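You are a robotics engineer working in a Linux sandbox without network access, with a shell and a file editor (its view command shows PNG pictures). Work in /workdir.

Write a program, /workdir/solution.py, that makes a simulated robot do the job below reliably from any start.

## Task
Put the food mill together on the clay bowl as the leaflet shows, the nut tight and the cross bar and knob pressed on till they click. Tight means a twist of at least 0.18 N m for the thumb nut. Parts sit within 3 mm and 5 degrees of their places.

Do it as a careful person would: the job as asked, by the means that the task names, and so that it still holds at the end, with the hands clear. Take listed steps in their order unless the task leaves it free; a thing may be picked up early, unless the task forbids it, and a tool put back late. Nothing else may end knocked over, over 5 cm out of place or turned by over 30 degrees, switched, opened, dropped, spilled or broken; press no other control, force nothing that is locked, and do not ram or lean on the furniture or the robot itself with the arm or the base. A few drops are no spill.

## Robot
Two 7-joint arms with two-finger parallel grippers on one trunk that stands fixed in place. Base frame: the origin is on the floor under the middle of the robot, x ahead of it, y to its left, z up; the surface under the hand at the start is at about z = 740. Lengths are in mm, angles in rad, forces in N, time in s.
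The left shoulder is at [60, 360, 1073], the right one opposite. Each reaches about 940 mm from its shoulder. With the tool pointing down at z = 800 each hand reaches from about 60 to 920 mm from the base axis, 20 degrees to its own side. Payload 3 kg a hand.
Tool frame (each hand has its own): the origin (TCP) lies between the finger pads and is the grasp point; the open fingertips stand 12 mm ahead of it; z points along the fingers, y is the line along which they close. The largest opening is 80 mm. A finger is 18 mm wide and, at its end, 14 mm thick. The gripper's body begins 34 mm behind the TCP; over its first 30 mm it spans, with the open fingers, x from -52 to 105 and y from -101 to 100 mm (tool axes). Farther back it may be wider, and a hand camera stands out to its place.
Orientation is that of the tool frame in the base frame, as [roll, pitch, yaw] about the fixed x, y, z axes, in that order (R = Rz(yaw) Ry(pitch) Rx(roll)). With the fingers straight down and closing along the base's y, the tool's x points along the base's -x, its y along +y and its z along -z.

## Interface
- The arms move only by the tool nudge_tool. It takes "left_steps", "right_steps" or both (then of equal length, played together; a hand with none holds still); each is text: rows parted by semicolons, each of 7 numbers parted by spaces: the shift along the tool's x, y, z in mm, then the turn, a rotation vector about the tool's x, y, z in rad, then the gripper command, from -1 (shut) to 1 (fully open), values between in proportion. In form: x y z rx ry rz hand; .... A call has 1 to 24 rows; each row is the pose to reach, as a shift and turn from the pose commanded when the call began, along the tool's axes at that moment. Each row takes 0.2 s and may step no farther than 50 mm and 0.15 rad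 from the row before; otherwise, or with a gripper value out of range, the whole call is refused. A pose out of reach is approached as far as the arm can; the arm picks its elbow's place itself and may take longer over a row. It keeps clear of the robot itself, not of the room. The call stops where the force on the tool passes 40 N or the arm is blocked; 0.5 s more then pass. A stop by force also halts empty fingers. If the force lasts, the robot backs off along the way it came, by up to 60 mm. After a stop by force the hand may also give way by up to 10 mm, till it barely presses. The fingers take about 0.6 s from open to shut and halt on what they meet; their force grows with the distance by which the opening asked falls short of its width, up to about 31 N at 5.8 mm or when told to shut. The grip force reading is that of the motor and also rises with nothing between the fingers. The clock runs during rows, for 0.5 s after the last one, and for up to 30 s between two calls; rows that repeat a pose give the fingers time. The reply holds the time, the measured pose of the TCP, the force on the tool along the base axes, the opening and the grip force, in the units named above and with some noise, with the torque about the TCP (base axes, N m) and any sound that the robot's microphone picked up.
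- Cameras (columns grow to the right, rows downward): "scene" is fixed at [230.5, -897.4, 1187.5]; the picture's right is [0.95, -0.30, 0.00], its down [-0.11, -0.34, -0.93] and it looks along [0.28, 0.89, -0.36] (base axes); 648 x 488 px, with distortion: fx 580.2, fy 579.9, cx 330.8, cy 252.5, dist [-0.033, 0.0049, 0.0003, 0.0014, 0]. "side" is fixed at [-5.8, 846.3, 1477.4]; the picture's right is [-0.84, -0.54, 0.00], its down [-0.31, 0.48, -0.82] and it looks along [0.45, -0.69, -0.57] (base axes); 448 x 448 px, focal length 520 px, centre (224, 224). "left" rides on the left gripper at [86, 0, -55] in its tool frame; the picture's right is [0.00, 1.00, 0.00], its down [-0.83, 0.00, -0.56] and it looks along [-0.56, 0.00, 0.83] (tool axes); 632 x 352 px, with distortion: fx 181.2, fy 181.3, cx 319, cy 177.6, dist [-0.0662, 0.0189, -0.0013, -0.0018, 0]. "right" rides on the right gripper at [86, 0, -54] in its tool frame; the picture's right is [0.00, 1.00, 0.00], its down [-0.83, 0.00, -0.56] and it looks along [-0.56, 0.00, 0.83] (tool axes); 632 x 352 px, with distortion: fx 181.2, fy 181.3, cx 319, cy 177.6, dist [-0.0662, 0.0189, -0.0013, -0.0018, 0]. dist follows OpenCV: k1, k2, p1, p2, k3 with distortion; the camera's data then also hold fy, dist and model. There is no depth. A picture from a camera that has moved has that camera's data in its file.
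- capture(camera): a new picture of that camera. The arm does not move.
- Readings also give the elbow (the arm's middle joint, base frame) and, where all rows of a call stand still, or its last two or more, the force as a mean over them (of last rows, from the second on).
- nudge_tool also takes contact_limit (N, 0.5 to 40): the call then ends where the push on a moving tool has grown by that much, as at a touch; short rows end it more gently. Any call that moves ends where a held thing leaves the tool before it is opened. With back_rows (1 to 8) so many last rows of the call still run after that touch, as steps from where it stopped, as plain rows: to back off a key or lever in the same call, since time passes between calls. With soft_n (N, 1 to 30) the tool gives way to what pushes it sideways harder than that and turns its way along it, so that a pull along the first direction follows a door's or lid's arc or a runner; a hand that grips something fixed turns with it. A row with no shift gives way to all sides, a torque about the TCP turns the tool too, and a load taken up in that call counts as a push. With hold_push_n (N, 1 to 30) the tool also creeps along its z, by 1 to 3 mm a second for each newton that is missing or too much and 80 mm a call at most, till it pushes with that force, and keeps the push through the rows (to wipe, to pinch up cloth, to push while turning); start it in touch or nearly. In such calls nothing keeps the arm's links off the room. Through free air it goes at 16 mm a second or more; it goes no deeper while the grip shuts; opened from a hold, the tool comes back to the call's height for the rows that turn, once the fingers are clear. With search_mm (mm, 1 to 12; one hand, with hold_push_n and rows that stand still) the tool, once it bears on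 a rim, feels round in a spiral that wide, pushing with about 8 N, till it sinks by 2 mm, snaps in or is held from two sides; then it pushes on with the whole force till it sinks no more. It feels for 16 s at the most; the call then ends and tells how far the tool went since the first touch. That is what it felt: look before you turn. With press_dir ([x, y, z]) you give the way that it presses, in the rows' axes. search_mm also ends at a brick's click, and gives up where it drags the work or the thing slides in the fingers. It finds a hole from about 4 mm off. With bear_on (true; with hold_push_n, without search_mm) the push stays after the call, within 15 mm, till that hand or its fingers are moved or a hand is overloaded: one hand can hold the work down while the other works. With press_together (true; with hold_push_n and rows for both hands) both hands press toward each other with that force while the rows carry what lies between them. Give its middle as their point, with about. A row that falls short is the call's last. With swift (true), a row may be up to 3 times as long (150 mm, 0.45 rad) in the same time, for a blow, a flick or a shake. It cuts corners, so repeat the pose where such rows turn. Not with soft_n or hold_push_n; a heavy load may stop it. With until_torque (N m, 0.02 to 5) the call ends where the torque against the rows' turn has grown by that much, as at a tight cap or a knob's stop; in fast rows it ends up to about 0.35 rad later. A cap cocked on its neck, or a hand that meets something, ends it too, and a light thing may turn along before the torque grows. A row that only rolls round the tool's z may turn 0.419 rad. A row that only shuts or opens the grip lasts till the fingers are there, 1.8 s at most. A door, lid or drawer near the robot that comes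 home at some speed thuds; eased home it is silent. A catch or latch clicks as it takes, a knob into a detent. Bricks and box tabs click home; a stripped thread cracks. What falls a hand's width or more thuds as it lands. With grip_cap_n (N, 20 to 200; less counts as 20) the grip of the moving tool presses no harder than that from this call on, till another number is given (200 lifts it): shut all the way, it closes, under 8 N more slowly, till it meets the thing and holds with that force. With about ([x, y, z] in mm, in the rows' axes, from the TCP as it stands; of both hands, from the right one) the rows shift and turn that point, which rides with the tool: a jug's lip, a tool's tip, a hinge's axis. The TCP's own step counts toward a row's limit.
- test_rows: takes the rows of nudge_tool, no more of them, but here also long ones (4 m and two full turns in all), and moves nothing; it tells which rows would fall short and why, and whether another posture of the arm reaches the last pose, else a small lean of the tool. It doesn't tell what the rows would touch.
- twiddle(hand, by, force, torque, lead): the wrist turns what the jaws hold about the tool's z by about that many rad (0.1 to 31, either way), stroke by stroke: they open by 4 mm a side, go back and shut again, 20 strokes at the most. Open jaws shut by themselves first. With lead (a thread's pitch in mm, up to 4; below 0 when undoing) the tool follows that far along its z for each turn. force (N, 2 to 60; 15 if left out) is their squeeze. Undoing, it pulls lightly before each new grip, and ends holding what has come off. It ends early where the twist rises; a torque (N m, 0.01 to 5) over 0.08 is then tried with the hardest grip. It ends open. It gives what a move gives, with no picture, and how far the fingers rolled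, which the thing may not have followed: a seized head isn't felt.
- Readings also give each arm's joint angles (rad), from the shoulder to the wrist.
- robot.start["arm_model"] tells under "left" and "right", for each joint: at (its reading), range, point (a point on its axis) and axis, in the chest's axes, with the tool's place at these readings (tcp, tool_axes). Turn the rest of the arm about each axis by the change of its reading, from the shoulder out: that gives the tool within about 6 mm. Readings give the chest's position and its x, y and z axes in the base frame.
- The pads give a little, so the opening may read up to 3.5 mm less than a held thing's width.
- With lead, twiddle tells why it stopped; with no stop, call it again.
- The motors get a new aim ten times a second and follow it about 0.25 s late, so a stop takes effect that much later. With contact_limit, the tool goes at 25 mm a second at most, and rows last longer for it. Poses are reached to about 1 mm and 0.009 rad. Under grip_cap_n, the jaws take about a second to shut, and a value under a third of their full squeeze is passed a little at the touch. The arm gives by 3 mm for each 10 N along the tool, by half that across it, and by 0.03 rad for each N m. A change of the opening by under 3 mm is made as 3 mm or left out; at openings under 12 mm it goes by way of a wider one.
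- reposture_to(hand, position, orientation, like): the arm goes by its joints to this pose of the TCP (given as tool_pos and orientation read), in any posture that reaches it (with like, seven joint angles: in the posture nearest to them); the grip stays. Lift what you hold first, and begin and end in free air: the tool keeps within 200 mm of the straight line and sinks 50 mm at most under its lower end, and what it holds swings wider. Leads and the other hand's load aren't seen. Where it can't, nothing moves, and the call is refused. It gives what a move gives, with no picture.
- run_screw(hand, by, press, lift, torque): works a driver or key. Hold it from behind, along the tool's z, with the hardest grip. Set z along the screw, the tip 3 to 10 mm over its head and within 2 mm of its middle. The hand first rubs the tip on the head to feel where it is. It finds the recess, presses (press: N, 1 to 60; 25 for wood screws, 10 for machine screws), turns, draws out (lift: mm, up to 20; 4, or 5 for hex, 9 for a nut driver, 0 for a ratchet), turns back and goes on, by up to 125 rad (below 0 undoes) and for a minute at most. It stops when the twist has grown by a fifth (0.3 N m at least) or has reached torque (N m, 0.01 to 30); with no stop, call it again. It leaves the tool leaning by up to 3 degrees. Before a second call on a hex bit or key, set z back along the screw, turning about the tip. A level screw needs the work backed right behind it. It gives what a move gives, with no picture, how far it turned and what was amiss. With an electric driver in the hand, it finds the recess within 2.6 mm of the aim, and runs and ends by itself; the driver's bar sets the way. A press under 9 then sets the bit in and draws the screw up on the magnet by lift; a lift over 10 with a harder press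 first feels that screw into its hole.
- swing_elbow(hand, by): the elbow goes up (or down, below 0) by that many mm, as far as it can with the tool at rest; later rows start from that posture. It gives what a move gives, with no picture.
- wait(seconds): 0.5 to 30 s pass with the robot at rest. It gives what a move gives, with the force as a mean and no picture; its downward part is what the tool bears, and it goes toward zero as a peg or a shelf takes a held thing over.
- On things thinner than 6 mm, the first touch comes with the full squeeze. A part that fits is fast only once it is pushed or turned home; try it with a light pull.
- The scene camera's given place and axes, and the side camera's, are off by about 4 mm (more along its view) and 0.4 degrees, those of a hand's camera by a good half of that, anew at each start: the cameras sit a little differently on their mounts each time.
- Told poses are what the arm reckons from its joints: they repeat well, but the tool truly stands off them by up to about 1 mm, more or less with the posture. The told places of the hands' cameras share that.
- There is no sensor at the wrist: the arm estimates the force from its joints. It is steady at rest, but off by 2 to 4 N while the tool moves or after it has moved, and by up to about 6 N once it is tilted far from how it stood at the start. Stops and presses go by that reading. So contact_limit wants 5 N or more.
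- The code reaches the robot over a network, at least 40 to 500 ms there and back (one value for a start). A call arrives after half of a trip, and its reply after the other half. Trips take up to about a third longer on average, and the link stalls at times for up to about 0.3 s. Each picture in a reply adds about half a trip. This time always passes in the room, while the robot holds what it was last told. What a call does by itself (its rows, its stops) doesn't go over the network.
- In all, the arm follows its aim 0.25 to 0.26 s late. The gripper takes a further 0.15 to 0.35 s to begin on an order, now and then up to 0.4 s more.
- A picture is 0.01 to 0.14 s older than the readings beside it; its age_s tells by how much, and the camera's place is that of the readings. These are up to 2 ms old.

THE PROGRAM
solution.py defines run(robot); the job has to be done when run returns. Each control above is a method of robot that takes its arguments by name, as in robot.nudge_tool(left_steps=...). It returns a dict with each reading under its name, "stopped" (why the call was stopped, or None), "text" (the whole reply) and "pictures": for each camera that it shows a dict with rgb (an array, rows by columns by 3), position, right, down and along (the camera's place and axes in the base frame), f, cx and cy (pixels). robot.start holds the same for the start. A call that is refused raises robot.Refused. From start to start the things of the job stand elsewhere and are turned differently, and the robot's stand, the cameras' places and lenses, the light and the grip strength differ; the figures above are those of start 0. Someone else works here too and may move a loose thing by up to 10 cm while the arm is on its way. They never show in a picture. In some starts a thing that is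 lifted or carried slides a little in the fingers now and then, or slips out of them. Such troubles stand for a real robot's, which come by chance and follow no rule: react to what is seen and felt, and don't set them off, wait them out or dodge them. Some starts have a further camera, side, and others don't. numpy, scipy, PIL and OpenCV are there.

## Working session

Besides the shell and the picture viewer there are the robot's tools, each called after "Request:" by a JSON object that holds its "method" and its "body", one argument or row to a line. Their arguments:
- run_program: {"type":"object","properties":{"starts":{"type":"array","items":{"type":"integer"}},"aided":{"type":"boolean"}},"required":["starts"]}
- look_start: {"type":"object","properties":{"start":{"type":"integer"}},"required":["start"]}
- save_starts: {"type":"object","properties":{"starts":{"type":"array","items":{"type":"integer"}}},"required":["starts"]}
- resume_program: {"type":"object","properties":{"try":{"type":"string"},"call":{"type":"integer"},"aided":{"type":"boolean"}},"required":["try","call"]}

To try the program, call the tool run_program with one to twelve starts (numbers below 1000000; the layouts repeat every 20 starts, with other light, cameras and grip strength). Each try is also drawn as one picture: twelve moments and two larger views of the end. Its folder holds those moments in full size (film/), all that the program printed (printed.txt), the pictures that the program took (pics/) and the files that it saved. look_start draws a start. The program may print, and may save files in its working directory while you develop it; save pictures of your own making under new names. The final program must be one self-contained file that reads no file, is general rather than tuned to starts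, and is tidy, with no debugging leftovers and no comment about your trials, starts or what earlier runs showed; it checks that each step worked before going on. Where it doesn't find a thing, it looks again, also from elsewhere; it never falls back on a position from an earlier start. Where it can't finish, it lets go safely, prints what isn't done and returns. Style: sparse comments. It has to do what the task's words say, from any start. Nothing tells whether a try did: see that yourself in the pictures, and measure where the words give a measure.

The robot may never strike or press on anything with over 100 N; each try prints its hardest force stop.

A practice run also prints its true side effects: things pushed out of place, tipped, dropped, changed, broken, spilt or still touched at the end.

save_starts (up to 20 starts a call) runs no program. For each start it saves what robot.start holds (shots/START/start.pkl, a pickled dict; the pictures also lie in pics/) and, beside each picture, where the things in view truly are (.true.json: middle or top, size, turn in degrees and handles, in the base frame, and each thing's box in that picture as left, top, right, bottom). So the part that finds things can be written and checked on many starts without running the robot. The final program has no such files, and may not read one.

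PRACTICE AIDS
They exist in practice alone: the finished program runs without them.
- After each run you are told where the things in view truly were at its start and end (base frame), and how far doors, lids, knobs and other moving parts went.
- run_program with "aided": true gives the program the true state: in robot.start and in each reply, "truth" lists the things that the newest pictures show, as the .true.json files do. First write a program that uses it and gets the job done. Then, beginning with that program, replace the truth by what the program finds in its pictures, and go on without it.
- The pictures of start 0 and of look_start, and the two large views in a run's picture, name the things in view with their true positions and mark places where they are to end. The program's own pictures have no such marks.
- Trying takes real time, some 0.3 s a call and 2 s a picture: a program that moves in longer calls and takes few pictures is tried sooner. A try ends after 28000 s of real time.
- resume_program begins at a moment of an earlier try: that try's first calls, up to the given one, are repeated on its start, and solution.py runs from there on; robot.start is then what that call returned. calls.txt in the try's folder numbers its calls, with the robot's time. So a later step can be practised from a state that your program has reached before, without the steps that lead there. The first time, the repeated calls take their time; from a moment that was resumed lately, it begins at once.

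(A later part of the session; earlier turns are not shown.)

```bash
cd /workdir && cat src/e_arm.py src/f_plan.py
```

```text
# ---------------------------------------------------------------- arms

DOWN = np.diag([-1.0, 1, -1])
SHUT, WIDE = 0.0, 80.0
UPPER_ARM, FOREARM = 326.6, 392.8


class Trouble(Exception):
    """A step went wrong."""


class Slip(Trouble):
    """The held thing has left the fingers."""


class OutOfReach(Trouble):
    """The arm went as far as it could."""


def straight(start, end, pace):
    way, angle = start.apart(end)
    count = max(1, math.ceil(max(way / pace, angle / 0.11)))
    spin = rotvec(end.R @ start.R.T)
    return [start.moved((end.p - start.p) * k / count, spin * k / count) for k in range(1, count + 1)]


def backed(tool, way):
    return tool.moved(-way * tool.R[:, 2])


class Arm:
    def __init__(self, robot, name, readings):
        self.robot, self.name, self.readings = robot, name, readings
        self.side = 1 if name == "left" else -1
        self.shoulder = readings["chest position"] + vec(60, 360 * self.side, 0)
        self.rest = hand_pose((360, 540 * self.side, 1075), 0, -0.17)
        self.aim, self.opening, self.heard = self.pose, WIDE, ""
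        self.load = self.lost = self.grip = self.held = None
        self.mount, self.bias, self.tint = MOUNT, np.zeros(3), np.zeros(2)

    def reading(self, name):
        return np.array(self.readings[f"{self.name}_{name}"], float)

    @property
    def pose(self):
        return Pose(self.reading("tool_pos"), Rotation.from_euler("xyz", self.reading("orientation")).as_matrix())

    @property
    def gap(self):
        return float(self.reading("finger_gap"))

    @property
    def parked(self):
        return self.pose.apart(self.rest)[0] < 20

    def shot(self):
        picture = self.robot.capture(camera=self.name)["pictures"][self.name]
        return picture, self.pose, self.gap

    def view(self, picture, _, gap):
        return View(picture, (camera_pose(picture) @ MOUNT.inv).moved(-self.bias), self.mount, gap, self.tint)

    def look(self):
        return self.view(*self.shot())

    def calibrate(self, shots):
        self.bias = np.median([(camera_pose(picture) @ MOUNT.inv).p - tool.p for picture, tool, _ in shots], 0)
        tints = np.vstack([chroma(picture["rgb"])[:222:3, ::3].reshape(-1, 2) for picture, _, _ in shots])
        self.tint = np.median(tints[tints[:, 0] < np.percentile(tints[:, 0], 15) + 0.05], 0)
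        self.mount = calibrate([self.view(*shot) for shot in shots])

    def skeleton(self, tool):
        """The elbow and the wrist for this pose, and by roughly how many mm it lies within the arm's reach."""
        along = tool.R[:, 2]
        out = level(heading(tool.p - 207 * along - self.shoulder))
        ahead = unit(np.cross(along, np.cross(UP, out)))
        wrist = tool.p - 207 * along - 88 * ahead
        span = norm(wrist - self.shoulder)
        fold = math.acos(np.clip((span ** 2 + FOREARM ** 2 - UPPER_ARM ** 2) / (2 * span * FOREARM), -1, 1))
        dip = fold - math.asin((wrist - self.shoulder)[2] / span)
        elbow = wrist - FOREARM * (math.cos(dip) * out - math.sin(dip) * UP)
        bend = math.atan2(-along[2], along @ out) - dip + 0.21
        roll = math.atan2(tool.R[:, 0] @ np.cross(along, ahead), -tool.R[:, 0] @ ahead)
        ease = min(UPPER_ARM + FOREARM - 8 - span, span - 250, 150 * (bend + 0.3), 150 * (2.6 - bend),
                   150 * (2.75 - abs(wrap(roll + 0.785 * self.side))))
        return elbow, wrist, ease

    def polar(self, tool):
        out, yaw, middle = tool.p - self.shoulder, Pose(R=tool.R @ DOWN).yaw, -0.785 * self.side
        lean = rotvec(turn(-yaw * UP) @ tool.R @ DOWN)
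        return vec(norm(out[:2]), heading(out), out[2], middle + wrap(yaw - heading(out) - middle), *lean)

    def swing(self, start, end, pace=40.0):
        """Poses on a way round the shoulder that keeps the wrist within its range."""
        a, b = self.polar(start), self.polar(end)
        count = max(1, math.ceil(start.apart(end)[0] / pace))
        while True:
            poses = [Pose(self.shoulder + v[0] * level(v[1]) + v[2] * UP, turn((v[1] + v[3]) * UP) @ turn(v[4:]) @ DOWN)
                     for v in np.linspace(a, b, count + 1)]
            excess = max(max(way / pace, angle * 330 / pace) for way, angle in map(Pose.apart, poses, poses[1:]))
            if excess <= 1:
                return poses[1:]
            count = math.ceil(count * excess)

    def rows(self, poses):
        rows, last = [], np.zeros(3)
        for step in (self.aim.inv @ pose for pose in poses):
            spin = rotvec(step.R)
            last = min(spin, spin - 2 * math.pi * unit(spin), key=lambda s: norm(s - last))
            rows.append(" ".join(f"{v:.4f}" for v in (*step.p, *last, self.opening / 40 - 1)))
        return {f"{self.name}_steps": "; ".join(rows)}

    def reaches(self, *stations):
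        poses = [pose for a, b in zip((self.aim, *stations), stations) for pose in self.swing(a, b, 260)]
        try:
            return "short" not in self.robot.test_rows(**self.rows(poses))["text"]
        except self.robot.Refused:
            return False

    def nudge(self, poses, **options):
        try:
            reply = self.robot.nudge_tool(**self.rows(poses), **options)
        except self.robot.Refused as refusal:
            raise Trouble(f"a move was refused: {refusal}") from None
        self.readings.update(reply)
        self.heard += " ".join(line for line in reply["text"].splitlines() if "heard" in line)
        line, self.aim = unit(poses[-1].p - poses[0].p), poses[-1]
        if "row's line" in reply["text"]:
            self.aim = self.aim.moved(line * (line @ (self.pose.p - self.aim.p)))
        elif reply["stopped"] or "now the measured" in reply["text"]:
            self.aim = self.pose
        log_call(self, poses, options, reply)  # dev
        if self.load and ("left the tool" in reply["text"] or self.gap < max(self.grip.width - 5, 1)):
            self.load, self.lost = None, self.load
            raise Slip(f"the {self.lost.kind.name} slipped out of the fingers")
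        return reply["stopped"]

    def follow(self, poses, **options):
        """Plays the poses, and tells whether a limit given in the options ended the move."""
        count = math.ceil(len(poses) / 24)
        for k in range(count):
            batch = poses[len(poses) * k // count:len(poses) * (k + 1) // count]
            stopped = self.nudge(batch, **options)
            if stopped and options:
                return True
            if stopped:
                raise Trouble(f"the {self.name} arm was stopped on its way")
            way, angle = self.pose.apart(batch[-1])
            if not options and (way > 6 or angle > 0.035):
                self.aim = self.pose
                raise OutOfReach(f"the {self.name} arm did not reach its aim")
        return False

    def move(self, goal, pace=30.0, **options):
        return self.follow(straight(self.aim, goal, pace), **options)

    def feel(self, goal, way, pace, limit):
        """Goes onto the goal along that direction unless it meets something. Tells how far short it ends."""
        start = goal.moved(way * (way @ (self.aim.p - goal.p)))
        self.follow(straight(start, goal, pace), contact_limit=limit)
        return float(way @ (goal.p - self.pose.p))

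    def trust(self, share):
        """Corrects the aim by the readings; only in free air."""
        self.aim = self.aim.moved(share * (self.pose.p - self.aim.p), share * rotvec(self.pose.R @ self.aim.R.T))

    def settle(self, goal, pace=30.0):
        """The arm leaves out very small steps, so each correction comes by way of a larger one."""
        for _ in range(3):
            self.follow(straight(self.aim, goal.moved(3 * UP, 0.024 * UP), pace) + [goal])
            miss, angle = self.pose.p - goal.p, self.pose.apart(goal)[1]
            self.trust(0.75)
            if norm(miss * (1, 1, 0.4)) < 0.5 and angle < 0.004:
                break

    def jaws(self, opening, **options):
        self.opening = opening
        if opening != SHUT:
            self.load = None
        self.nudge([self.aim] * 2, **options)

    def roll(self, angle, **options):
        count = math.ceil(abs(angle) / 0.4)
        return self.nudge([self.aim @ upright((0, 0, 0), angle * (k + 1) / count) for k in range(count)], **options)

    def roll_to(self, goal):
        """Goes to a pose that lies close by but for a roll."""
        angle = (self.aim.inv @ goal).yaw
        count = math.ceil(abs(angle) / 0.4 + 1e-6)
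        self.follow([goal @ upright((0, 0, 0), angle * (k / count - 1)) for k in range(count + 1)])


# ---------------------------------------------------------------- grips and clearance

LEANS = (0, 0.2, -0.2, 0.45, -0.45, 0.6, -0.6, 0.72, -0.72)


class Grip:
    """The hand's pose in a thing's frame. A relay grip only serves to bring the thing from one posture on the table
    to another.

    Where the hand has no room, it lets go by drop above the seat, or with the thing aslant on the table.
    """

    def __init__(self, pose, width, bother, relay=None, drop=0.0, aslant=0.0, play=13):
        self.pose, self.width, self.bother, self.drop, self.aslant = pose, width, bother, drop, aslant
        self.final, (self.takes, self.leaves) = relay is None, relay or (STANDING, STANDING)
        self.opening = max(width, 11) + play


class Part:
    """A thing's grips, and its seat in its base's frame.

    It may first touch at lead above the seat, has gone in at leeway, and is tried at so many taps round its aim.
    """

    def __init__(self, kind, grips, base, seat, lead, leeway, taps=16, clicks=False):
        self.kind, self.grips, self.base, self.seat = kind, grips, base, upright(seat)
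        self.lead, self.leeway, self.taps, self.clicks = lead, leeway, taps, clicks

    def release(self, grip, goal):
        """The part's pose at the moment when it is let go."""
        if not on_table(goal):
            return goal.raised(grip.drop)
        hand = goal.R @ grip.pose.R
        pose = goal.moved(spin=-grip.aslant * np.sign(hand[2, 0]) * hand[:, 1])
        return pose.raised(TABLE - self.kind.lowest(pose))


def on_table(pose):
    return pose.p[2] < TABLE + 45


def round_yaws():
    return np.linspace(0, 2 * math.pi, ROUND, endpoint=False)


def lean_bother(pitch):
    return 8 * pitch ** 2 + 2 * abs(pitch)


def stem_grips(width, z, drop=0.0, drop_per_lean=0.0):
    grips = []
    for yaw, pitch in itertools.product(round_yaws(), LEANS):
        fall = drop + drop_per_lean * abs(pitch)
        relay = None if fall < 40 else (STANDING, STANDING)
        grips.append(Grip(hand_pose((0, 0, z + 2 * abs(pitch)), yaw, pitch), width, lean_bother(pitch), relay, fall))
    return grips


def tipping_grips(kind, posture, width, aslant, places):
    """Slanting grips that turn a fallen thing into the next better posture."""
    return [Grip(backed(hand_pose((0, 0, z), heading(kind.rests[LYING].R[2]) + flip, pitch), back), width, 0,
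                 (posture, posture - 1), aslant=aslant) for flip in (0, math.pi) for z, back, pitch in places]


def lying_grips(kind, width, z):
    """Grips from above, across the thing or end to end, that get it out of a corner."""
    rest, length, grips = kind.rests[LYING], 2 * kind.middle[2], []
    holds = [(rest((0, 0, z)), 0, width)] + [(rest(kind.middle), math.pi / 2, length)] * (kind in (SPRING, KNOB))
    for (place, skew, span), flip, pitch, (lift, play) in itertools.product(holds, (0, math.pi), LEANS, ((0, 13), (4, 7))):
        hand = hand_pose((*place[:2], TABLE + 13.5 + lift + 6 * abs(pitch)), heading(rest.R[:, 2]) + skew + flip, pitch)
        grips.append(Grip(rest.inv @ hand, span, lean_bother(pitch) + skew + lift / 2, (LYING, LYING), play=play))
    return grips


def flat_grips(width, places):
    return [Grip(hand_pose((x, 0, z + 6 * abs(pitch)), yaw, pitch), width, bother + lean_bother(pitch))
            for x, z, bother in places for yaw in (0, math.pi) for pitch in LEANS]


def crank_grips():
    by_pin = [Grip(hand_pose((CRANK_PIN, 0, 22 + 2 * abs(pitch)), side * math.pi / 2 + skew, pitch), 8,
                   2 + 2 * abs(pitch) + abs(skew), (STANDING, STANDING))
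              for side in (-1, 1) for skew in (0, -0.3, 0.3) for pitch in LEANS]
    return by_pin + flat_grips(18, [(26, 13.5, 0), (36, 13.5, 0.2), (46, 13.5, 0.6), (30, 15.5, 1)])


def wall_grips():
    return [Grip(hand_pose(78.2 * level(a) + 57 * UP, a + side * math.pi / 2, 0, side * WALL_LEAN), 3.8, abs(math.cos(a)))
            for a in np.radians([*range(30, 151, 15), 210, 225, 240, 300, 315, 330]) for side in (-1, 1)]


def paddle_grips():
    return (stem_grips(12, 64) + lying_grips(PADDLE, 12, 70)
            + tipping_grips(PADDLE, LYING, 12, 0.45, [(70, 4, -1.45), (70, 4, 1.3)]))


def spring_grips():
    return (stem_grips(19.4, 22, 20, 30) + lying_grips(SPRING, 19.4, 18)
            + tipping_grips(SPRING, LYING, 19.4, 0.2, [(20, 6, -1.1), (24, 6, -1.2), (24, 8, 0.8)]))


def nut_grips():
    return (stem_grips(25.4, 14) + lying_grips(NUT, 25.4, 9.5)
            + tipping_grips(NUT, LYING, 25.4, 0.3, [(14, 4, -1.1), (14, 5, 0.8)])
            + tipping_grips(NUT, INVERTED, 25.4, 0.3, [(-1, 0, -2.67), (-2, 0, 2.37)]))


def knob_grips():
    return (stem_grips(31, 28) + lying_grips(KNOB, 31, 28)
            + tipping_grips(KNOB, LYING, 31, 0, [(28, 3, -0.95), (28, 3, 0.6)])
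            + tipping_grips(KNOB, INVERTED, 23.5, 0.5, [(5, 0, -2.6), (5, 0, 2.35)]))


PARTS = {part.kind: part for part in (
    Part(HOPPER, wall_grips(), BOWL, (0, 0, 51), 16, 8, taps=1),
    Part(SIEVE, stem_grips(12, 17.5, 18, 120), HOPPER, (0, 0, 3), 24, 22, taps=1),
    Part(PADDLE, paddle_grips(), SIEVE, (0, 0, 3), 20, 6),
    Part(SPRING, spring_grips(), PADDLE, (0, 0, 28), 66, 24, taps=7),
    Part(BAR, flat_grips(24, [(0, 8.5, 0), (0, 13, 1), (22, 13, 3), (-22, 13, 3)]), HOPPER, (0, 0, 70), 30, 4,
         clicks=True),
    Part(CRANK, crank_grips(), PADDLE, (0, 0, 74), 20, 3.5),
    Part(NUT, nut_grips(), PADDLE, (0, 0, 88), 6, 2.2),
    Part(KNOB, knob_grips(), CRANK, (CRANK_PIN, 0, 8), 20, 9, clicks=True))}
MILL_BY_BAR = Part(BAR, flat_grips(24, [(-55, 13.5, 0), (55, 13.5, 0)]), HOPPER, (0, 0, 70), 0, 0)


def box_gap(points, low, high):
    return math.sqrt((np.maximum(np.maximum(low - points, points - high), 0) ** 2).sum(1).min(initial=1e6))


def clearance(arm, tool, opening, cloud):
    """How far the fingertips, and the rest of the hand and the forearm, stay from the cloud and the table."""
    half = opening / 2
    boxes = np.array([((-9.5, half, -6), (9.5, half + 14, 10)), ((-10.5, half + 7, -34), (10.5, half + 27, -9)),
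                      ((-26, 0, -100), (26, 102, -34)), ((-52, 0, -85), (-26, 25, -42)),
                      ((26, 0, -105), (80, 8, -66)), ((-50, 0, -250), (70, 90, -102))])
    elbow, wrist, _ = arm.skeleton(tool)
    balls = [(tool((93, 0, -66)), 20)] + [(wrist + way * unit(elbow - wrist), 66) for way in (0, 90, 180)]
    points = tool.inv(cloud)
    points = points[(np.abs(points[:, :2]) < 150).all(1) & (points[:, 2] < 60)]
    points[:, 1] = np.abs(points[:, 1])
    up = tool.R[2] * (1, -np.sign(tool.R[2, 1]), 1)
    gaps = [min(box_gap(points, *span), tool.p[2] + (span * up).min(0).sum() - TABLE) for span in boxes]
    for centre, radius in balls:
        near = cloud[cloud[:, 2] > centre[2] - radius - 50]
        gaps.append(min(box_gap(near, centre, centre), centre[2] - TABLE) - radius)
    return min(gaps[:2]), min(gaps[2:])


def strain(arm, tool, opening, cloud):
    """How awkward the pose is: infinite where it is out of reach or too close to anything."""
    ease = min(arm.skeleton(pose)[2] for pose in (tool, tool.raised(70)))
    if ease < 0 or tool.R[2, 2] > -0.3:
        return math.inf
    tips, body = np.min([clearance(arm, pose, opening, cloud) for pose in (tool, backed(tool, 45))], 0)
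    if tips < 1 or body < 4:
        return math.inf
    return 25 / (ease + 8) + 2 / min(tips, 5) + 15 / min(body, 40) + (1 + tool.R[2, 2])


def holding_poses(shaft, towards):
    """The hand that forks the crank's pin, and the one that turns the nut, for the paddle at shaft."""
    fork = hand_pose(shaft + 72 * level(towards) + 99 * UP, towards + math.pi, 1.05)
    return fork, hand_pose(shaft + 101.5 * UP, towards)
```

```bash
cd /workdir && cat src/g_scene.py src/g_screw.py
```

```text
# ---------------------------------------------------------------- the scene

THINGS = (BOWL, HOPPER, BOARD, LEAFLET, BAR, SIEVE, PADDLE, KNOB, NUT, CRANK, SPRING)
SURE = 0.52


def twins(kind, pose):
    """Poses that look the same as this one, as far as its grips don't cover them."""
    if kind.posture(pose) == INVERTED:
        return [pose @ upright((0, 0, 0), yaw) for yaw in round_yaws()]
    reverse = pose @ Pose(2 * kind.middle * UP, turn([math.pi, 0, 0]))
    return [pose, reverse] if kind is SPRING and kind.posture(pose) == LYING else [pose]


def alike(kind, pose, reference):
    """Of the poses that look the same as this one, the nearest to the reference."""
    pose = max(twins(kind, pose), key=lambda twin: twin.R[:, 2] @ reference.R[:, 2])
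    twist = (pose.inv @ reference).yaw
    return pose @ upright((0, 0, 0), twist - (kind.turns < ROUND) * wrap(twist, 2 * math.pi / kind.turns))


def measure_hold(kind, held, views):
    """The thing's pose in the tool's frame, and its support. Where it has slid, it has done so downward."""
    down = views[-1].tool.R.T @ -UP
    plumb = Pose(R=turn([0, -math.atan2(down[0], down[2]), 0]))
    views, held = [view.from_tool(plumb) for view in views], plumb @ held
    spin, roll = 0.05 if kind is PADDLE else 0.02, 0.01 if kind in (BAR, CRANK) else 0.05
    snug = fit(kind.shape, held, views, (0.5, 0.4, 0.5, 0.01, 0.02, spin), reaches=(4, 3, 2, 2, 1.5))
    size = np.linalg.norm(held(kind.bulk), axis=1).max()
    slack = (2 if kind is HOPPER else 0.15, 0.5, 4, roll, 0.1, spin)
    starts = [Pose((0, 0, z), turn([a * min(2 * roll, 10 / size), b * min(0.2, 12 / size), 0])) @ held
              for z in (0, 4, 8, 12) for a in (0, -1, 1) for b in (0, -1, 1)]
    rough = sorted((fit(kind.shape, start, views[-1:], slack, reaches=(8, 6, 4, 3, 2)) for start in starts), key=first)
    slid = max((fit(kind.shape, pose, views, slack, reaches=(3, 2, 1.5)) for _, pose in rough[-6:]), key=first)
    note("hold", kind, held, snug, slid)  # dev
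    support, pose = slid if slid[0] > snug[0] + 0.04 else snug
    return support, plumb.inv @ pose


def fit_hopper(guess, views, others):
    """The hopper's rings fit in any yaw, and the rim's two edges are easily taken for each other: both take a search."""
    def by_marks(yaw):
        support, found = fit(HOPPER_MARKS, rings @ upright((0, 0, 0), yaw), views, (0, 0, 0, 0, 0, 0.03), others, (3, 2))
        return support + 0.3 * standout("green", found(HOPPER.patch[::7]), views) - 0.05 * abs(yaw), found

    rings = fit(HOPPER.shape, guess, views, (5, 5, 1, 0.004, 0.004, 0), others)[1]
    for span in (0.3, math.pi):
        rating, pose = max(map(by_marks, np.arange(-span, span, 0.03)), key=first)
        if rating > 0.42:
            break
    starts = [pose] + [pose.moved(4 * level(a)) for a in round_yaws()[::4]]
    return max((fit(HOPPER.shape, start, views, (5, 5, 1, 0.004, 0.004, 0.03), others) for start in starts), key=first)


class Scene:
    """Where the things were last seen, which of them belong to the mill by now, and which are fast on it."""

    def __init__(self):
        self.poses, self.mill, self.fast, self.table, self.hopper_yaw = {}, [], set(), None, 0.0

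    def cloud(self, near=None, without=(), poses=None):
        poses = {**self.poses, **(poses or {})}
        points = np.vstack([np.zeros((0, 3))] + [pose(k.bulk) for k, pose in poses.items() if k not in without])
        return points if near is None else points[np.linalg.norm(points[:, :2] - near[:2], axis=1) < 420]

    def loose_top(self, carried):
        """The top of the tallest thing that someone may have moved meanwhile."""
        return self.cloud(without=(LEAFLET, carried, *self.mill))[:, 2].max(initial=TABLE + 20)

    def others(self, kind):
        return [(other.shape, self.poses[other]) for other in self.mill if other is not kind]

    def over_bowl(self, pose):
        return BOWL in self.poses and norm((pose.p - self.poses[BOWL].p)[:2]) < 100 and pose.p[2] > TABLE + 45

    def seats(self, part):
        """The poses in which the part is in its place."""
        kind = part.kind
        if part.base not in (BOWL, *self.mill):
            return []
        place = (self.poses[part.base] @ part.seat).p
        yaw = self.hopper_yaw if kind is HOPPER else self.poses[HOPPER].yaw
        if kind is BAR:
            place[:2] = (place[:2] + self.poses[PADDLE].p[:2]) / 2
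        if kind is CRANK:
            yaw += wrap(self.poses[PADDLE].yaw - yaw, math.pi / 2)
        return [upright(place, yaw + 2 * math.pi * k / kind.turns) for k in range(kind.turns)]

    def seat_like(self, part, pose):
        return min(self.seats(part), key=lambda seat: seat.apart(pose)[1])

    def search(self, kind, chart, known):
        allowed = chart.cover(self.table, 4)
        for other in known:
            similar = other.colour == kind.colour or (kind is SPRING and other is not BOARD)
            if other is not kind and other not in self.mill[1:] and (similar or other in (BOWL, HOPPER, LEAFLET)):
                allowed &= ~chart.cover(self.poses[other](other.bulk * (0.8 if other is BOWL else 1)), 4)
        rating, pose = find(kind, chart, allowed, self.poses.get(BOARD), self.poses.get(kind))
        note("search", kind, rating, pose)  # dev
        if rating < SURE:
            return None
        hover = kind.hover(pose)
        return pose.raised(np.clip(hover, -1, 1.5) - hover) if hover < 4 else pose

    def survey(self, views):
        if self.mill:
            with contextlib.suppress(Trouble):
                self.spot_mill(nearest_views(views, self.poses[HOPPER].p))
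        chart = Chart(views, (150, -700), (1150, 800))
        if self.table is None:
            self.table = chart.places(np.argwhere(chart.table_top()))
        known = list(self.mill)
        for kind in THINGS:
            pose = None if kind in self.mill else self.search(kind, chart, known)
            if pose is not None:
                self.poses[kind] = pose
                known.append(kind)
        self.poses = {kind: self.poses[kind] for kind in known}

    def spot(self, kind, views):
        """Looks for a loose thing round its last place. The newest view has to show it, too."""
        middle = self.poses[kind](kind.middle)[:2]
        pose = self.search(kind, Chart(views, middle - 160, middle + 160), self.poses)
        if pose is None:
            return False
        if kind is SPRING:
            pose = fit(kind.shape, pose, views, (3, 3, 0.1, 0.003, 0.003, 0.1))[1]
        self.poses[kind] = pose
        return judge(kind, pose, views[-1:], np.zeros(6), reaches=(2,))[0] > 0.7 * SURE

    def spot_mill(self, views):
        """Measures the hopper on the bowl, and takes the parts in it along."""
        last, others = self.poses[HOPPER], self.others(HOPPER)
        fits = [fit_hopper(last, views, others)]
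        if fits[0][0] < 0.33:
            chart = Chart(views, last.p[:2] - 160, last.p[:2] + 160)
            guesses = chart.search(HOPPER, upright(last.p * UP), np.ones(chart.size, bool))
            fits += [fit_hopper(guess, views, others) for _, guess in guesses]
        support, pose = max(fits, key=first)
        note("mill", HOPPER, support, pose)  # dev
        if support < 0.25:
            raise Trouble("the mill is not where it was")
        shift = upright(pose.p, pose.yaw) @ last.inv
        for kind in self.mill:
            if kind is not BOWL or norm(pose.p - last.p) > 15:
                self.poses[kind] = shift @ self.poses[kind]

    def refine(self, kind, views):
        """Measures a part of the mill that has some play."""
        slack = (0.7, 0.7, 0.3, 0.003, 0.003, 0.05)
        support, pose = fit(kind.shape, self.poses[kind], views, slack, self.others(kind), (4, 3, 2, 2, 1.5))
        note("refine", kind, support, pose)  # dev
        if support > 0.25:
            self.poses[kind] = pose

    def paddle_off_centre(self, views):
        """The way from the paddle's shaft to the hopper's middle."""
        self.refine(PADDLE, views)
        return (self.poses[HOPPER].p - self.poses[PADDLE].p) * (1, 1, 0)

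    def mill_off_centre(self, views):
        """The way from the hopper's middle to the bowl's. The silhouette tells the rim's outer edge from its inner."""
        hopper = self.poses[HOPPER]
        slack, others = (5, 5, 0.3, 0.003, 0.003, 0.01), [(HOPPER.shape, hopper)]
        pose = upright(hopper.p - PARTS[HOPPER].seat.p)
        pose = fit(BOWL_SILHOUETTE, pose, [view.silhouettes() for view in views], slack, others, (10, 8, 6, 4, 3, 2))[1]
        support, pose = fit(BOWL_RIM, pose, views, slack, others, (2, 1.5, 1.5))
        note("bowl", BOWL, support, pose, pose.p - hopper.p)  # dev
        if support < 0.2:
            raise Trouble("the bowl does not show under the hopper")
        self.poses[BOWL] = pose
        return (pose.p - hopper.p) * (1, 1, 0)

    def inspect(self, part, views):
        """Tells whether the part shows in its place: True, False where it sits askew, None where it doesn't show.

        The sieve, steel in steel, shows by hiding the bowl's clay.
        """
        kind = part.kind
        if kind is not HOPPER:
            self.spot_mill(views)
        seat = self.seat_like(part, self.poses[kind]).raised(-6 * (kind is NUT and kind in self.fast))
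        fits = [fit(kind.shape, seat.raised(lift), views, (2, 2, 2, 0.03, 0.03, 0.1), self.others(kind))
                for lift in ((0,) if kind is SPRING else (0, -6, 7, 14))]
        support, pose = max(fits, key=lambda found: found[0] - 0.004 * abs(found[1].p[2] - seat.p[2]))
        colour, sign = ("clay", -1) if kind is SIEVE else (kind.colour, 1)
        rating = support + sign * standout(colour, pose(kind.patch), views)
        note("inspect", kind, support, rating, seat, pose)  # dev
        if rating < (0.57 if kind is SPRING else 0.33):
            return None
        if kind is SPRING:
            pose = seat
        off = pose.p - seat.p
        sunk = -8 if kind is NUT else -4
        sits = norm(off[:2]) < (11 if kind is HOPPER else 4.5) and sunk < off[2] < 4 and pose.tilt < 0.07
        sits = bool(sits and (kind is not BAR or pose.apart(seat)[1] < 0.08))
        self.poses[kind] = upright((*pose.p[:2], seat.p[2]), pose.yaw) if sits else pose
        return sits


# ---------------------------------------------------------------- screwing the nut on

STROKE, BACK_ROLL, SHAFT_PLAY = 0.73, 0.35, 0.1
SNUG, CLAMPING, TIGHT = 0.15, 0.22, 0.28


class Screwing:
    """The holder has the crank's pin between its fingers, and the turner works the nut stroke by stroke."""

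    def __init__(self, holder, turner, wrench, outward):
        self.holder, self.turner, self.wrench, self.outward = holder, turner, wrench, outward
        self.strokes, self.unloaded = 0, 0.0

    def bearing(self):
        """The twist on the nut shows in the force of the pin on the holder."""
        return self.holder.reading("force") @ np.cross(self.outward, UP) * CRANK_PIN / 1000

    def swing(self, angle):
        self.turner.roll_to(self.wrench.raised(-min(0.2 * self.strokes, 1.5)).moved(spin=angle * UP))

    def take(self, angle, squeeze=200):
        self.strokes += 1
        if self.strokes > 65:
            raise Trouble("the nut does not get tight")
        self.swing(angle)
        self.unloaded = self.bearing()
        self.turner.jaws(SHUT, grip_cap_n=squeeze)
        if self.turner.gap < 20:
            raise Trouble("the nut is not on its stud")

    def turn(self, steps, enough):
        """Turns the nut on by a stroke, or till it resists enough. Tells the greatest twist."""
        twists = []
        for _ in range(steps):
            stopped = self.turner.roll(2 * STROKE / steps, until_torque=0.6)
            twists.append(self.bearing() - self.unloaded)
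            if stopped or twists[-1] > enough:
                break
        note("stroke", self.strokes, twists, self.holder.gap)  # dev
        return max(twists)

    def push(self, way):
        for arm, sign in ((self.turner, 1), (self.holder, -1)):
            arm.nudge([arm.aim.moved(sign * way * self.outward)])

    def run_down(self):
        twist = 0
        while twist < SNUG:
            self.take(STROKE, squeeze=20)
            twist = self.turn(2, SNUG)
            self.turner.jaws(33)

    def square_crank(self):
        """The nut has dragged the shaft to the end of its play in the crank, so it is eased and run down anew.

        A roll back takes the shaft to the other end, a short one on to the middle, and a push wedges it there.
        """
        for _ in range(2):
            self.take(-STROKE)
            self.turner.roll(-2 * STROKE, until_torque=0.6)
            self.turner.jaws(33)
        self.holder.jaws(SHUT, grip_cap_n=20)
        twist = 0
        while twist < CLAMPING:
            self.take(STROKE - BACK_ROLL)
            self.turner.roll(-BACK_ROLL - SHAFT_PLAY)
            self.turner.roll(SHAFT_PLAY)
            self.push(4)
            twist = self.turn(6, CLAMPING)
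            self.push(-4)
            self.turner.jaws(33)
        self.holder.jaws(13)

    def pull_tight(self):
        """The nut counts as tight once it has resisted several strokes running: one bite may ease off again.

        The mill creeps under the load, and a swing of the barely open fingers round the nut brings it back.
        """
        twists = [0.0]
        while min(twists[-3:]) < TIGHT and min(twists[-5:]) < CLAMPING:
            self.swing(-STROKE)
            self.take(STROKE)
            twists.append(self.turn(8, TIGHT))
            self.turner.jaws(28)
```

```bash
cd /workdir && sed -n 1,300p src/h_job.py
```

```text
# ---------------------------------------------------------------- the job

Option = collections.namedtuple("Option", "cost arm tool grip goal")
SURVEY = ((380, 110, 0), (680, 130, 0), (760, 430, 0), (600, 470, -1.2))
SECOND_SURVEY = ((450, 0, 0.6), (620, 20, -0.6), (700, 290, 0.6), (420, 330, -0.7))
TAPS = [r * level(2 * math.pi * k / count) for r, count in ((0, 1), (1.2, 6), (0, 1), (2.3, 8)) for k in range(count)]


class Job:
    def __init__(self, robot):
        readings = dict(robot.start)
        self.arms = [Arm(robot, name, readings) for name in ("left", "right")]
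        self.scene = Scene()
        self.tried, self.regrips, self.centred = [], collections.Counter(), False

    # ---- getting about

    def fits_through(self, arm, tool, cloud, margin):
        gaps = list(clearance(arm, tool, arm.gap, cloud))
        if arm.load:
            bulk, pose = arm.load.kind.bulk, tool @ arm.held
            gaps += [box_gap(pose.inv(cloud), bulk.min(0), bulk.max(0)), pose(bulk)[:, 2].min() - TABLE]
        return min(gaps) > margin

    def obstacles(self, arm, near=None):
        return self.scene.cloud(near, [arm.load.kind] if arm.load else [])

    def travel(self, arm, goal, pause=0):
        """Goes over whatever lies between, and carries no higher than it has to."""
        start, cloud, pace = arm.aim, self.obstacles(arm), 24.0 if arm.load else 40.0
        far = norm((goal.p - start.p)[:2]) > 110 or start.apart(goal)[1] > 0.5
        floor = min(start.p[2], goal.p[2])
        if far and arm.load:
            hang = start.p[2] - (start @ arm.held)(arm.load.kind.bulk)[:, 2].min()
            floor = max(floor, self.scene.loose_top(arm.load.kind) + 12 + hang)
        elif far:
            floor = max(floor, TABLE + 125 if LEAFLET in self.scene.poses else 1075)
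        path, needs = [start] + arm.swing(start, goal.at_height(start.p[2]), pace), []
        for pose in path:
            near = cloud[np.linalg.norm(cloud[:, :2] - pose.p[:2], axis=1) < 420]
            z = max(floor, near[:, 2].max(initial=0) + 120)
            while z > floor and self.fits_through(arm, pose.at_height(max(z - 12, floor)), near, 20 if far else 9):
                z = max(z - 12, floor)
            needs.append(min(z, 1120))
        needs[0], needs[-1] = max(needs[0], start.p[2] * (not far)), max(needs[-1], goal.p[2])
        heights = [min(max(needs[:k + 2]), max(needs[max(k - 1, 0):])) for k in range(len(path))]
        stations = [start] + [pose.at_height(z) for pose, z in zip(path, heights)] + [goal]
        arm.follow([pose for a, b in zip(stations, stations[1:]) if max(a.apart(b)) > 1e-3
                    for pose in straight(a, b, pace + 1)] + [goal] * pause or [goal])

    def park(self, arm):
        if not arm.parked:
            self.travel(arm, arm.rest)

    def make_way(self, arm):
        for other in self.arms:
            if other is not arm:
                self.park(other)

    def look_from(self, arm, tool, offsets):
        """Views from beside and above the tool pose, each drawn in and raised as far as it takes."""
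        self.make_way(arm)
        views, cloud = [], self.obstacles(arm, tool.p)
        for aside, above in offsets:
            pose = tool.moved(aside * unit(tool.R[:, 1] * (1, 1, 0)) + above * UP)
            for _ in range(20):
                if arm.skeleton(pose)[2] < 0 and norm((pose.p - arm.shoulder)[:2]) > 500:
                    pose = pose.moved(8 * unit((arm.shoulder - pose.p) * (1, 1, 0)))
            while pose.p[2] < 1100 and not self.fits_through(arm, pose, cloud, 12):
                pose = pose.raised(10)
            with contextlib.suppress(OutOfReach):
                self.travel(arm, pose, pause=2)
            views.append(arm.look())
        return views

    def survey(self, stations=SURVEY):
        views = []
        for arm in self.arms:
            self.make_way(arm)
            arm.opening, shots = WIDE, []
            for x, y, yaw in stations:
                with contextlib.suppress(OutOfReach):
                    self.travel(arm, hand_pose((x, y * arm.side, 1075), yaw * arm.side, -0.17), pause=2)
                shots.append(arm.shot())
            self.park(arm)
            shots.append(arm.shot())
            if arm.mount is MOUNT:
                arm.calibrate(shots)
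            views += [arm.view(*shot) for shot in shots]
        self.scene.survey(views)

    def require(self, *kinds):
        for stations in (SURVEY, SECOND_SURVEY, None):
            missing = [kind.name for kind in kinds if kind not in self.scene.poses]
            if not missing:
                return
            if stations is None:
                raise Trouble(f"the {missing[0]} was not found")
            self.survey(stations)

    # ---- planning

    def takings(self, part, start, poses=None):
        """Ways to grip the part where it lies, the easiest first."""
        kind, options = part.kind, []
        cloud = self.scene.cloud(start.p, poses={**(poses or {}), kind: start})
        grips = [grip for grip in part.grips if grip.takes == kind.posture(start)]
        for arm, pose, grip in itertools.product(self.arms, twins(kind, start), grips):
            tool = pose @ grip.pose
            cost = grip.bother + strain(arm, tool, grip.opening, cloud)
            if cost < math.inf:
                cost += 1.5 * sum(np.all(np.less(tool.apart(other), (30, 0.4))) for other in self.tried)
                options.append(Option(cost, arm, tool, grip, None))
        return sorted(options, key=first)

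    def placings(self, part, takings, goals, poses=None):
        """Those of the takings that can bring the part to one of the goals, the easiest first."""
        if not goals:
            return takings
        takings = [taking for taking in takings if taking.grip.leaves == part.kind.posture(goals[0])
                   and (taking.grip.final or on_table(goals[0]))]
        cloud, costs, options = self.scene.cloud(goals[0].p, [part.kind], poses), {}, []

        def rated(arm, grip, goal):
            tool = (part.release(grip, goal) @ grip.pose).raised(3)
            key = (arm.name, grip.opening, *np.round([*tool.p, *30 * tool.R.ravel()]))
            if key not in costs:
                costs[key] = strain(arm, tool, grip.opening, cloud)
            return costs[key], goal

        for taking in takings:
            cost, goal = min((rated(taking.arm, taking.grip, goal) for goal in goals), key=first)
            if cost < math.inf:
                options.append(taking._replace(cost=taking.cost + cost, goal=goal))
        return sorted(options, key=first)

    def free_places(self, kind, posture, near):
        """For a few spots of bare table, the poses in which the thing has room there. Handy spots come first."""
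        scene, hull = self.scene, cv2.convexHull(np.float32(self.scene.table))
        cloud = np.vstack([scene.cloud(without=[kind])] + [seat(HOPPER.bulk) for seat in scene.seats(PARTS[HOPPER])])[::3]
        tree, rest = KDTree(cloud[:, :2]), kind.rests[posture]
        outline, rated, chosen = rest(kind.bulk[::3]), [], []
        for spot in itertools.product(range(300, 900, 35), range(-560, 561, 35)):
            room = (np.linalg.norm(cloud[:, :2] - spot, axis=1) - 0.7 * np.minimum(cloud[:, 2] - TABLE, 100)).min()
            reach = max(norm(arm.shoulder[:2] - spot) for arm in self.arms)
            if room > 25 and cv2.pointPolygonTest(hull, spot, True) > 70:
                rated.append((max(reach - 700, 0) - min(room, 110) + 0.1 * norm(near[:2] - spot), spot))
        for _, spot in sorted(rated):
            if len(chosen) < 6 and all(math.dist(spot, other) > 100 for other in chosen):
                spins = [upright((*spot, 0), yaw) for yaw in round_yaws()]
                places = [spin @ rest for spin in spins if tree.query(spin(outline)[:, :2])[0].min() > 20]
                if places:
                    chosen.append(spot)
                    yield places

    def first_in_reach(self, part, options):
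        for option in sorted(options, key=first)[:60:3]:
            _, arm, tool, grip, goal = option
            self.make_way(arm)
            end = tool if goal is None else part.release(grip, goal) @ grip.pose
            if arm.reaches(tool.raised(110), tool, tool.raised(110), end.raised(80), end):
                return option
        return None

    def relays(self, part, takings, posture):
        """Ways to put the part on the table in that posture, at places from which there is a way on."""
        kind, relays = part.kind, []
        for places in self.free_places(kind, posture, self.scene.poses[kind].p):
            for goals in [places] if kind.turns == ROUND and posture == STANDING else [[place] for place in places[::2]]:
                if there := self.placings(part, takings, goals)[:6]:
                    stood = [upright((*there[0].goal.p[:2], TABLE), yaw) for yaw in round_yaws()]
                    onward = self.placings(part, self.takings(part, there[0].goal),
                                           self.scene.seats(part) if posture == STANDING else stood)
                    relays += [option._replace(cost=option.cost + best.cost) for option in there for best in onward[:1]]
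            if len(relays) > 10:
                break
        note("relays", kind, posture, [(round(o[0], 1), o[1].name) for o in sorted(relays, key=first)[:2]])  # dev
        return relays

    def plan(self, part):
        """A way straight to the part's seat, else to a better place or posture on the table."""
        takings, seats = self.takings(part, self.scene.poses[part.kind]), self.scene.seats(part)
        direct = self.placings(part, takings, seats) if seats else []
        note("options", part.kind, len(takings), [(round(o[0], 1), o[1].name) for o in direct[:2]])  # dev
        choice = self.first_in_reach(part, [option for option in direct if option.cost < 8])
        for posture in sorted({taking.grip.leaves for taking in takings}):
            choice = choice or self.first_in_reach(part, direct + self.relays(part, takings, posture))
        if not choice:
            raise Trouble(f"there is no way to take the {part.kind.name}")
        return choice

    def teams(self, shaft, towards, cloud):
        """The arms that could hold the crank and turn the nut, the easiest pair first."""
        fork, wrench = holding_poses(shaft, towards)
        teams = []
        for holder, turner in itertools.permutations(self.arms):
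            cost = strain(holder, fork, 30, cloud) + strain(holder, backed(fork, 50), 30, cloud)
            cost += max(strain(turner, wrench.moved(spin=k * STROKE * UP), 36, cloud) for k in (-1, 1))
            cost += abs(wrap(heading(holder.shoulder - shaft) - towards)) ** 2
            cost += 4 * max(0, math.cos(heading(turner.shoulder - shaft) - towards))
            if cost < math.inf:
                teams.append((cost, holder, turner))
        return sorted(teams, key=first)

    def choose_hopper_yaw(self):
        """The crank has to point at an arm that can hold it, and the handle must not bar the way to the parts."""
        scene, rated = self.scene, []
        seat, takings = (scene.poses[BOWL] @ PARTS[HOPPER].seat).p, self.takings(PARTS[HOPPER], scene.poses[HOPPER])
        for yaw in round_yaws():
            mill = {HOPPER: upright(seat, yaw)}
            teams = self.teams(seat + 6 * UP, yaw, scene.cloud(seat, [k for k in PARTS if k is not HOPPER], mill))
            if not teams:
                continue
            cost, bulk = teams[0][0], mill[HOPPER](HOPPER.bulk[::4])
            for kind in (k for k in PARTS if k is not HOPPER and k in scene.poses):
                points = scene.poses[kind](kind.bulk[::4])
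                apart = np.linalg.norm(points[:, None, :2] - bulk[:, :2], axis=2).min()
                if apart < 130:
                    taking = self.takings(PARTS[kind], scene.poses[kind], mill)
                    cost += min(taking[0].cost if taking else 20, 20) - 1.5 + 30 * (apart < 8)
            placing = self.placings(PARTS[HOPPER], takings, list(mill.values()))
            rated.append((cost + min(placing[0].cost if placing else 8, 8), yaw, teams[0][1]))
        note("yaws", [(round(c, 1), round(math.degrees(y))) for c, y, _ in sorted(rated, key=first)[:4]])  # dev
        for _, yaw, holder in sorted(rated, key=first):
            fork = holding_poses(seat + 6 * UP, yaw)[0]
            if holder.reaches(backed(fork, 50).raised(60), backed(fork, 50), fork):
                return yaw
        raise Trouble("no arm could hold the crank")

    def barred_part(self):
        """A part that a hand can take now, but hardly when its turn comes and the mill stands in the way."""
        scene = self.scene
        mill = {BOWL: upright(scene.poses[BOWL].p, scene.hopper_yaw)}
        for kind, part in PARTS.items():
            start = scene.poses.get(kind)
            if start:
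                now, later = (np.mean(([o.cost for o in self.takings(part, start, poses)] + [20] * 5)[:5])
                              for poses in ({}, mill))
                if later > max(now + 2, 7):
                    return part
            mill[kind] = mill[part.base] @ part.seat
        return None

    # ---- taking and placing

    def approach(self, part):
        """Brings a hand over the part, and tells how to take it from where it lies now."""
        kind, scene = part.kind, self.scene
        for _ in range(5):
            self.require(BOWL, kind)
            option = self.plan(part)
            arm, expected = option.arm, scene.poses[kind]
            arm.opening = option.grip.opening
            self.tried.append(option.tool)
            if not any(scene.spot(kind, self.look_from(arm, option.tool, offsets))
                       for offsets in (((-35, 85), (35, 85), (0, 45)), ((40, 170), (-40, 150)))):
                del scene.poses[kind]
                continue
            seen = alike(kind, scene.poses[kind], expected)
            tool = seen @ expected.inv @ option.tool
            shift, angle = seen.apart(expected)
            if shift < 15 and angle < 0.25 and strain(arm, tool, arm.opening, scene.cloud(tool.p)) < math.inf:
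                return option._replace(tool=tool)
        raise Trouble(f"the {kind.name} is not where a hand can take it")

    def grasp(self, kind, arm, tool, grip, squeeze=200):
        arm.settle(backed(tool, 30))
        note("grasp", kind, tool)  # dev
        if arm.feel(tool, tool.R[:, 2], 3.5, 7) > 3:
            raise Trouble(f"something is in the way to the {kind.name}")
        arm.grip, arm.held = grip, Pose(arm.pose.inv(tool.p) * (1, 0, 1)) @ grip.pose.inv
        arm.jaws(SHUT, grip_cap_n=squeeze)
        if not max(grip.width - 4, 1.5) < arm.gap < grip.width + 3:
            raise Trouble(f"the fingers missed the {kind.name}")

    def check_load(self, arm, views):
        """Measures how the part sits in the fingers, and tells whether it sits well."""
        if arm.load.kind is SPRING:
            return True
        support, held = measure_hold(arm.load.kind, arm.held, views)
        if support > 0.33:
            arm.held = held
        return support > 0.33 and held.apart(arm.grip.pose.inv)[1] < 0.13

    def let_go(self, arm, pose):
        self.scene.poses[arm.load.kind] = pose
        arm.jaws(arm.grip.opening)
        arm.move(backed(arm.aim, 45), 12)

    def set_down(self, arm, goal):
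        pose = arm.load.release(arm.grip, goal)
        self.check_load(arm, self.look_from(arm, pose @ arm.held.inv, ((0, 35),)))
        tool = pose @ arm.held.inv
        arm.move(tool.raised(16), 10)
        arm.feel(tool.raised(-4), -UP, 1.8, 6)
        self.let_go(arm, goal)

    def line_up(self, arm, goal):
```

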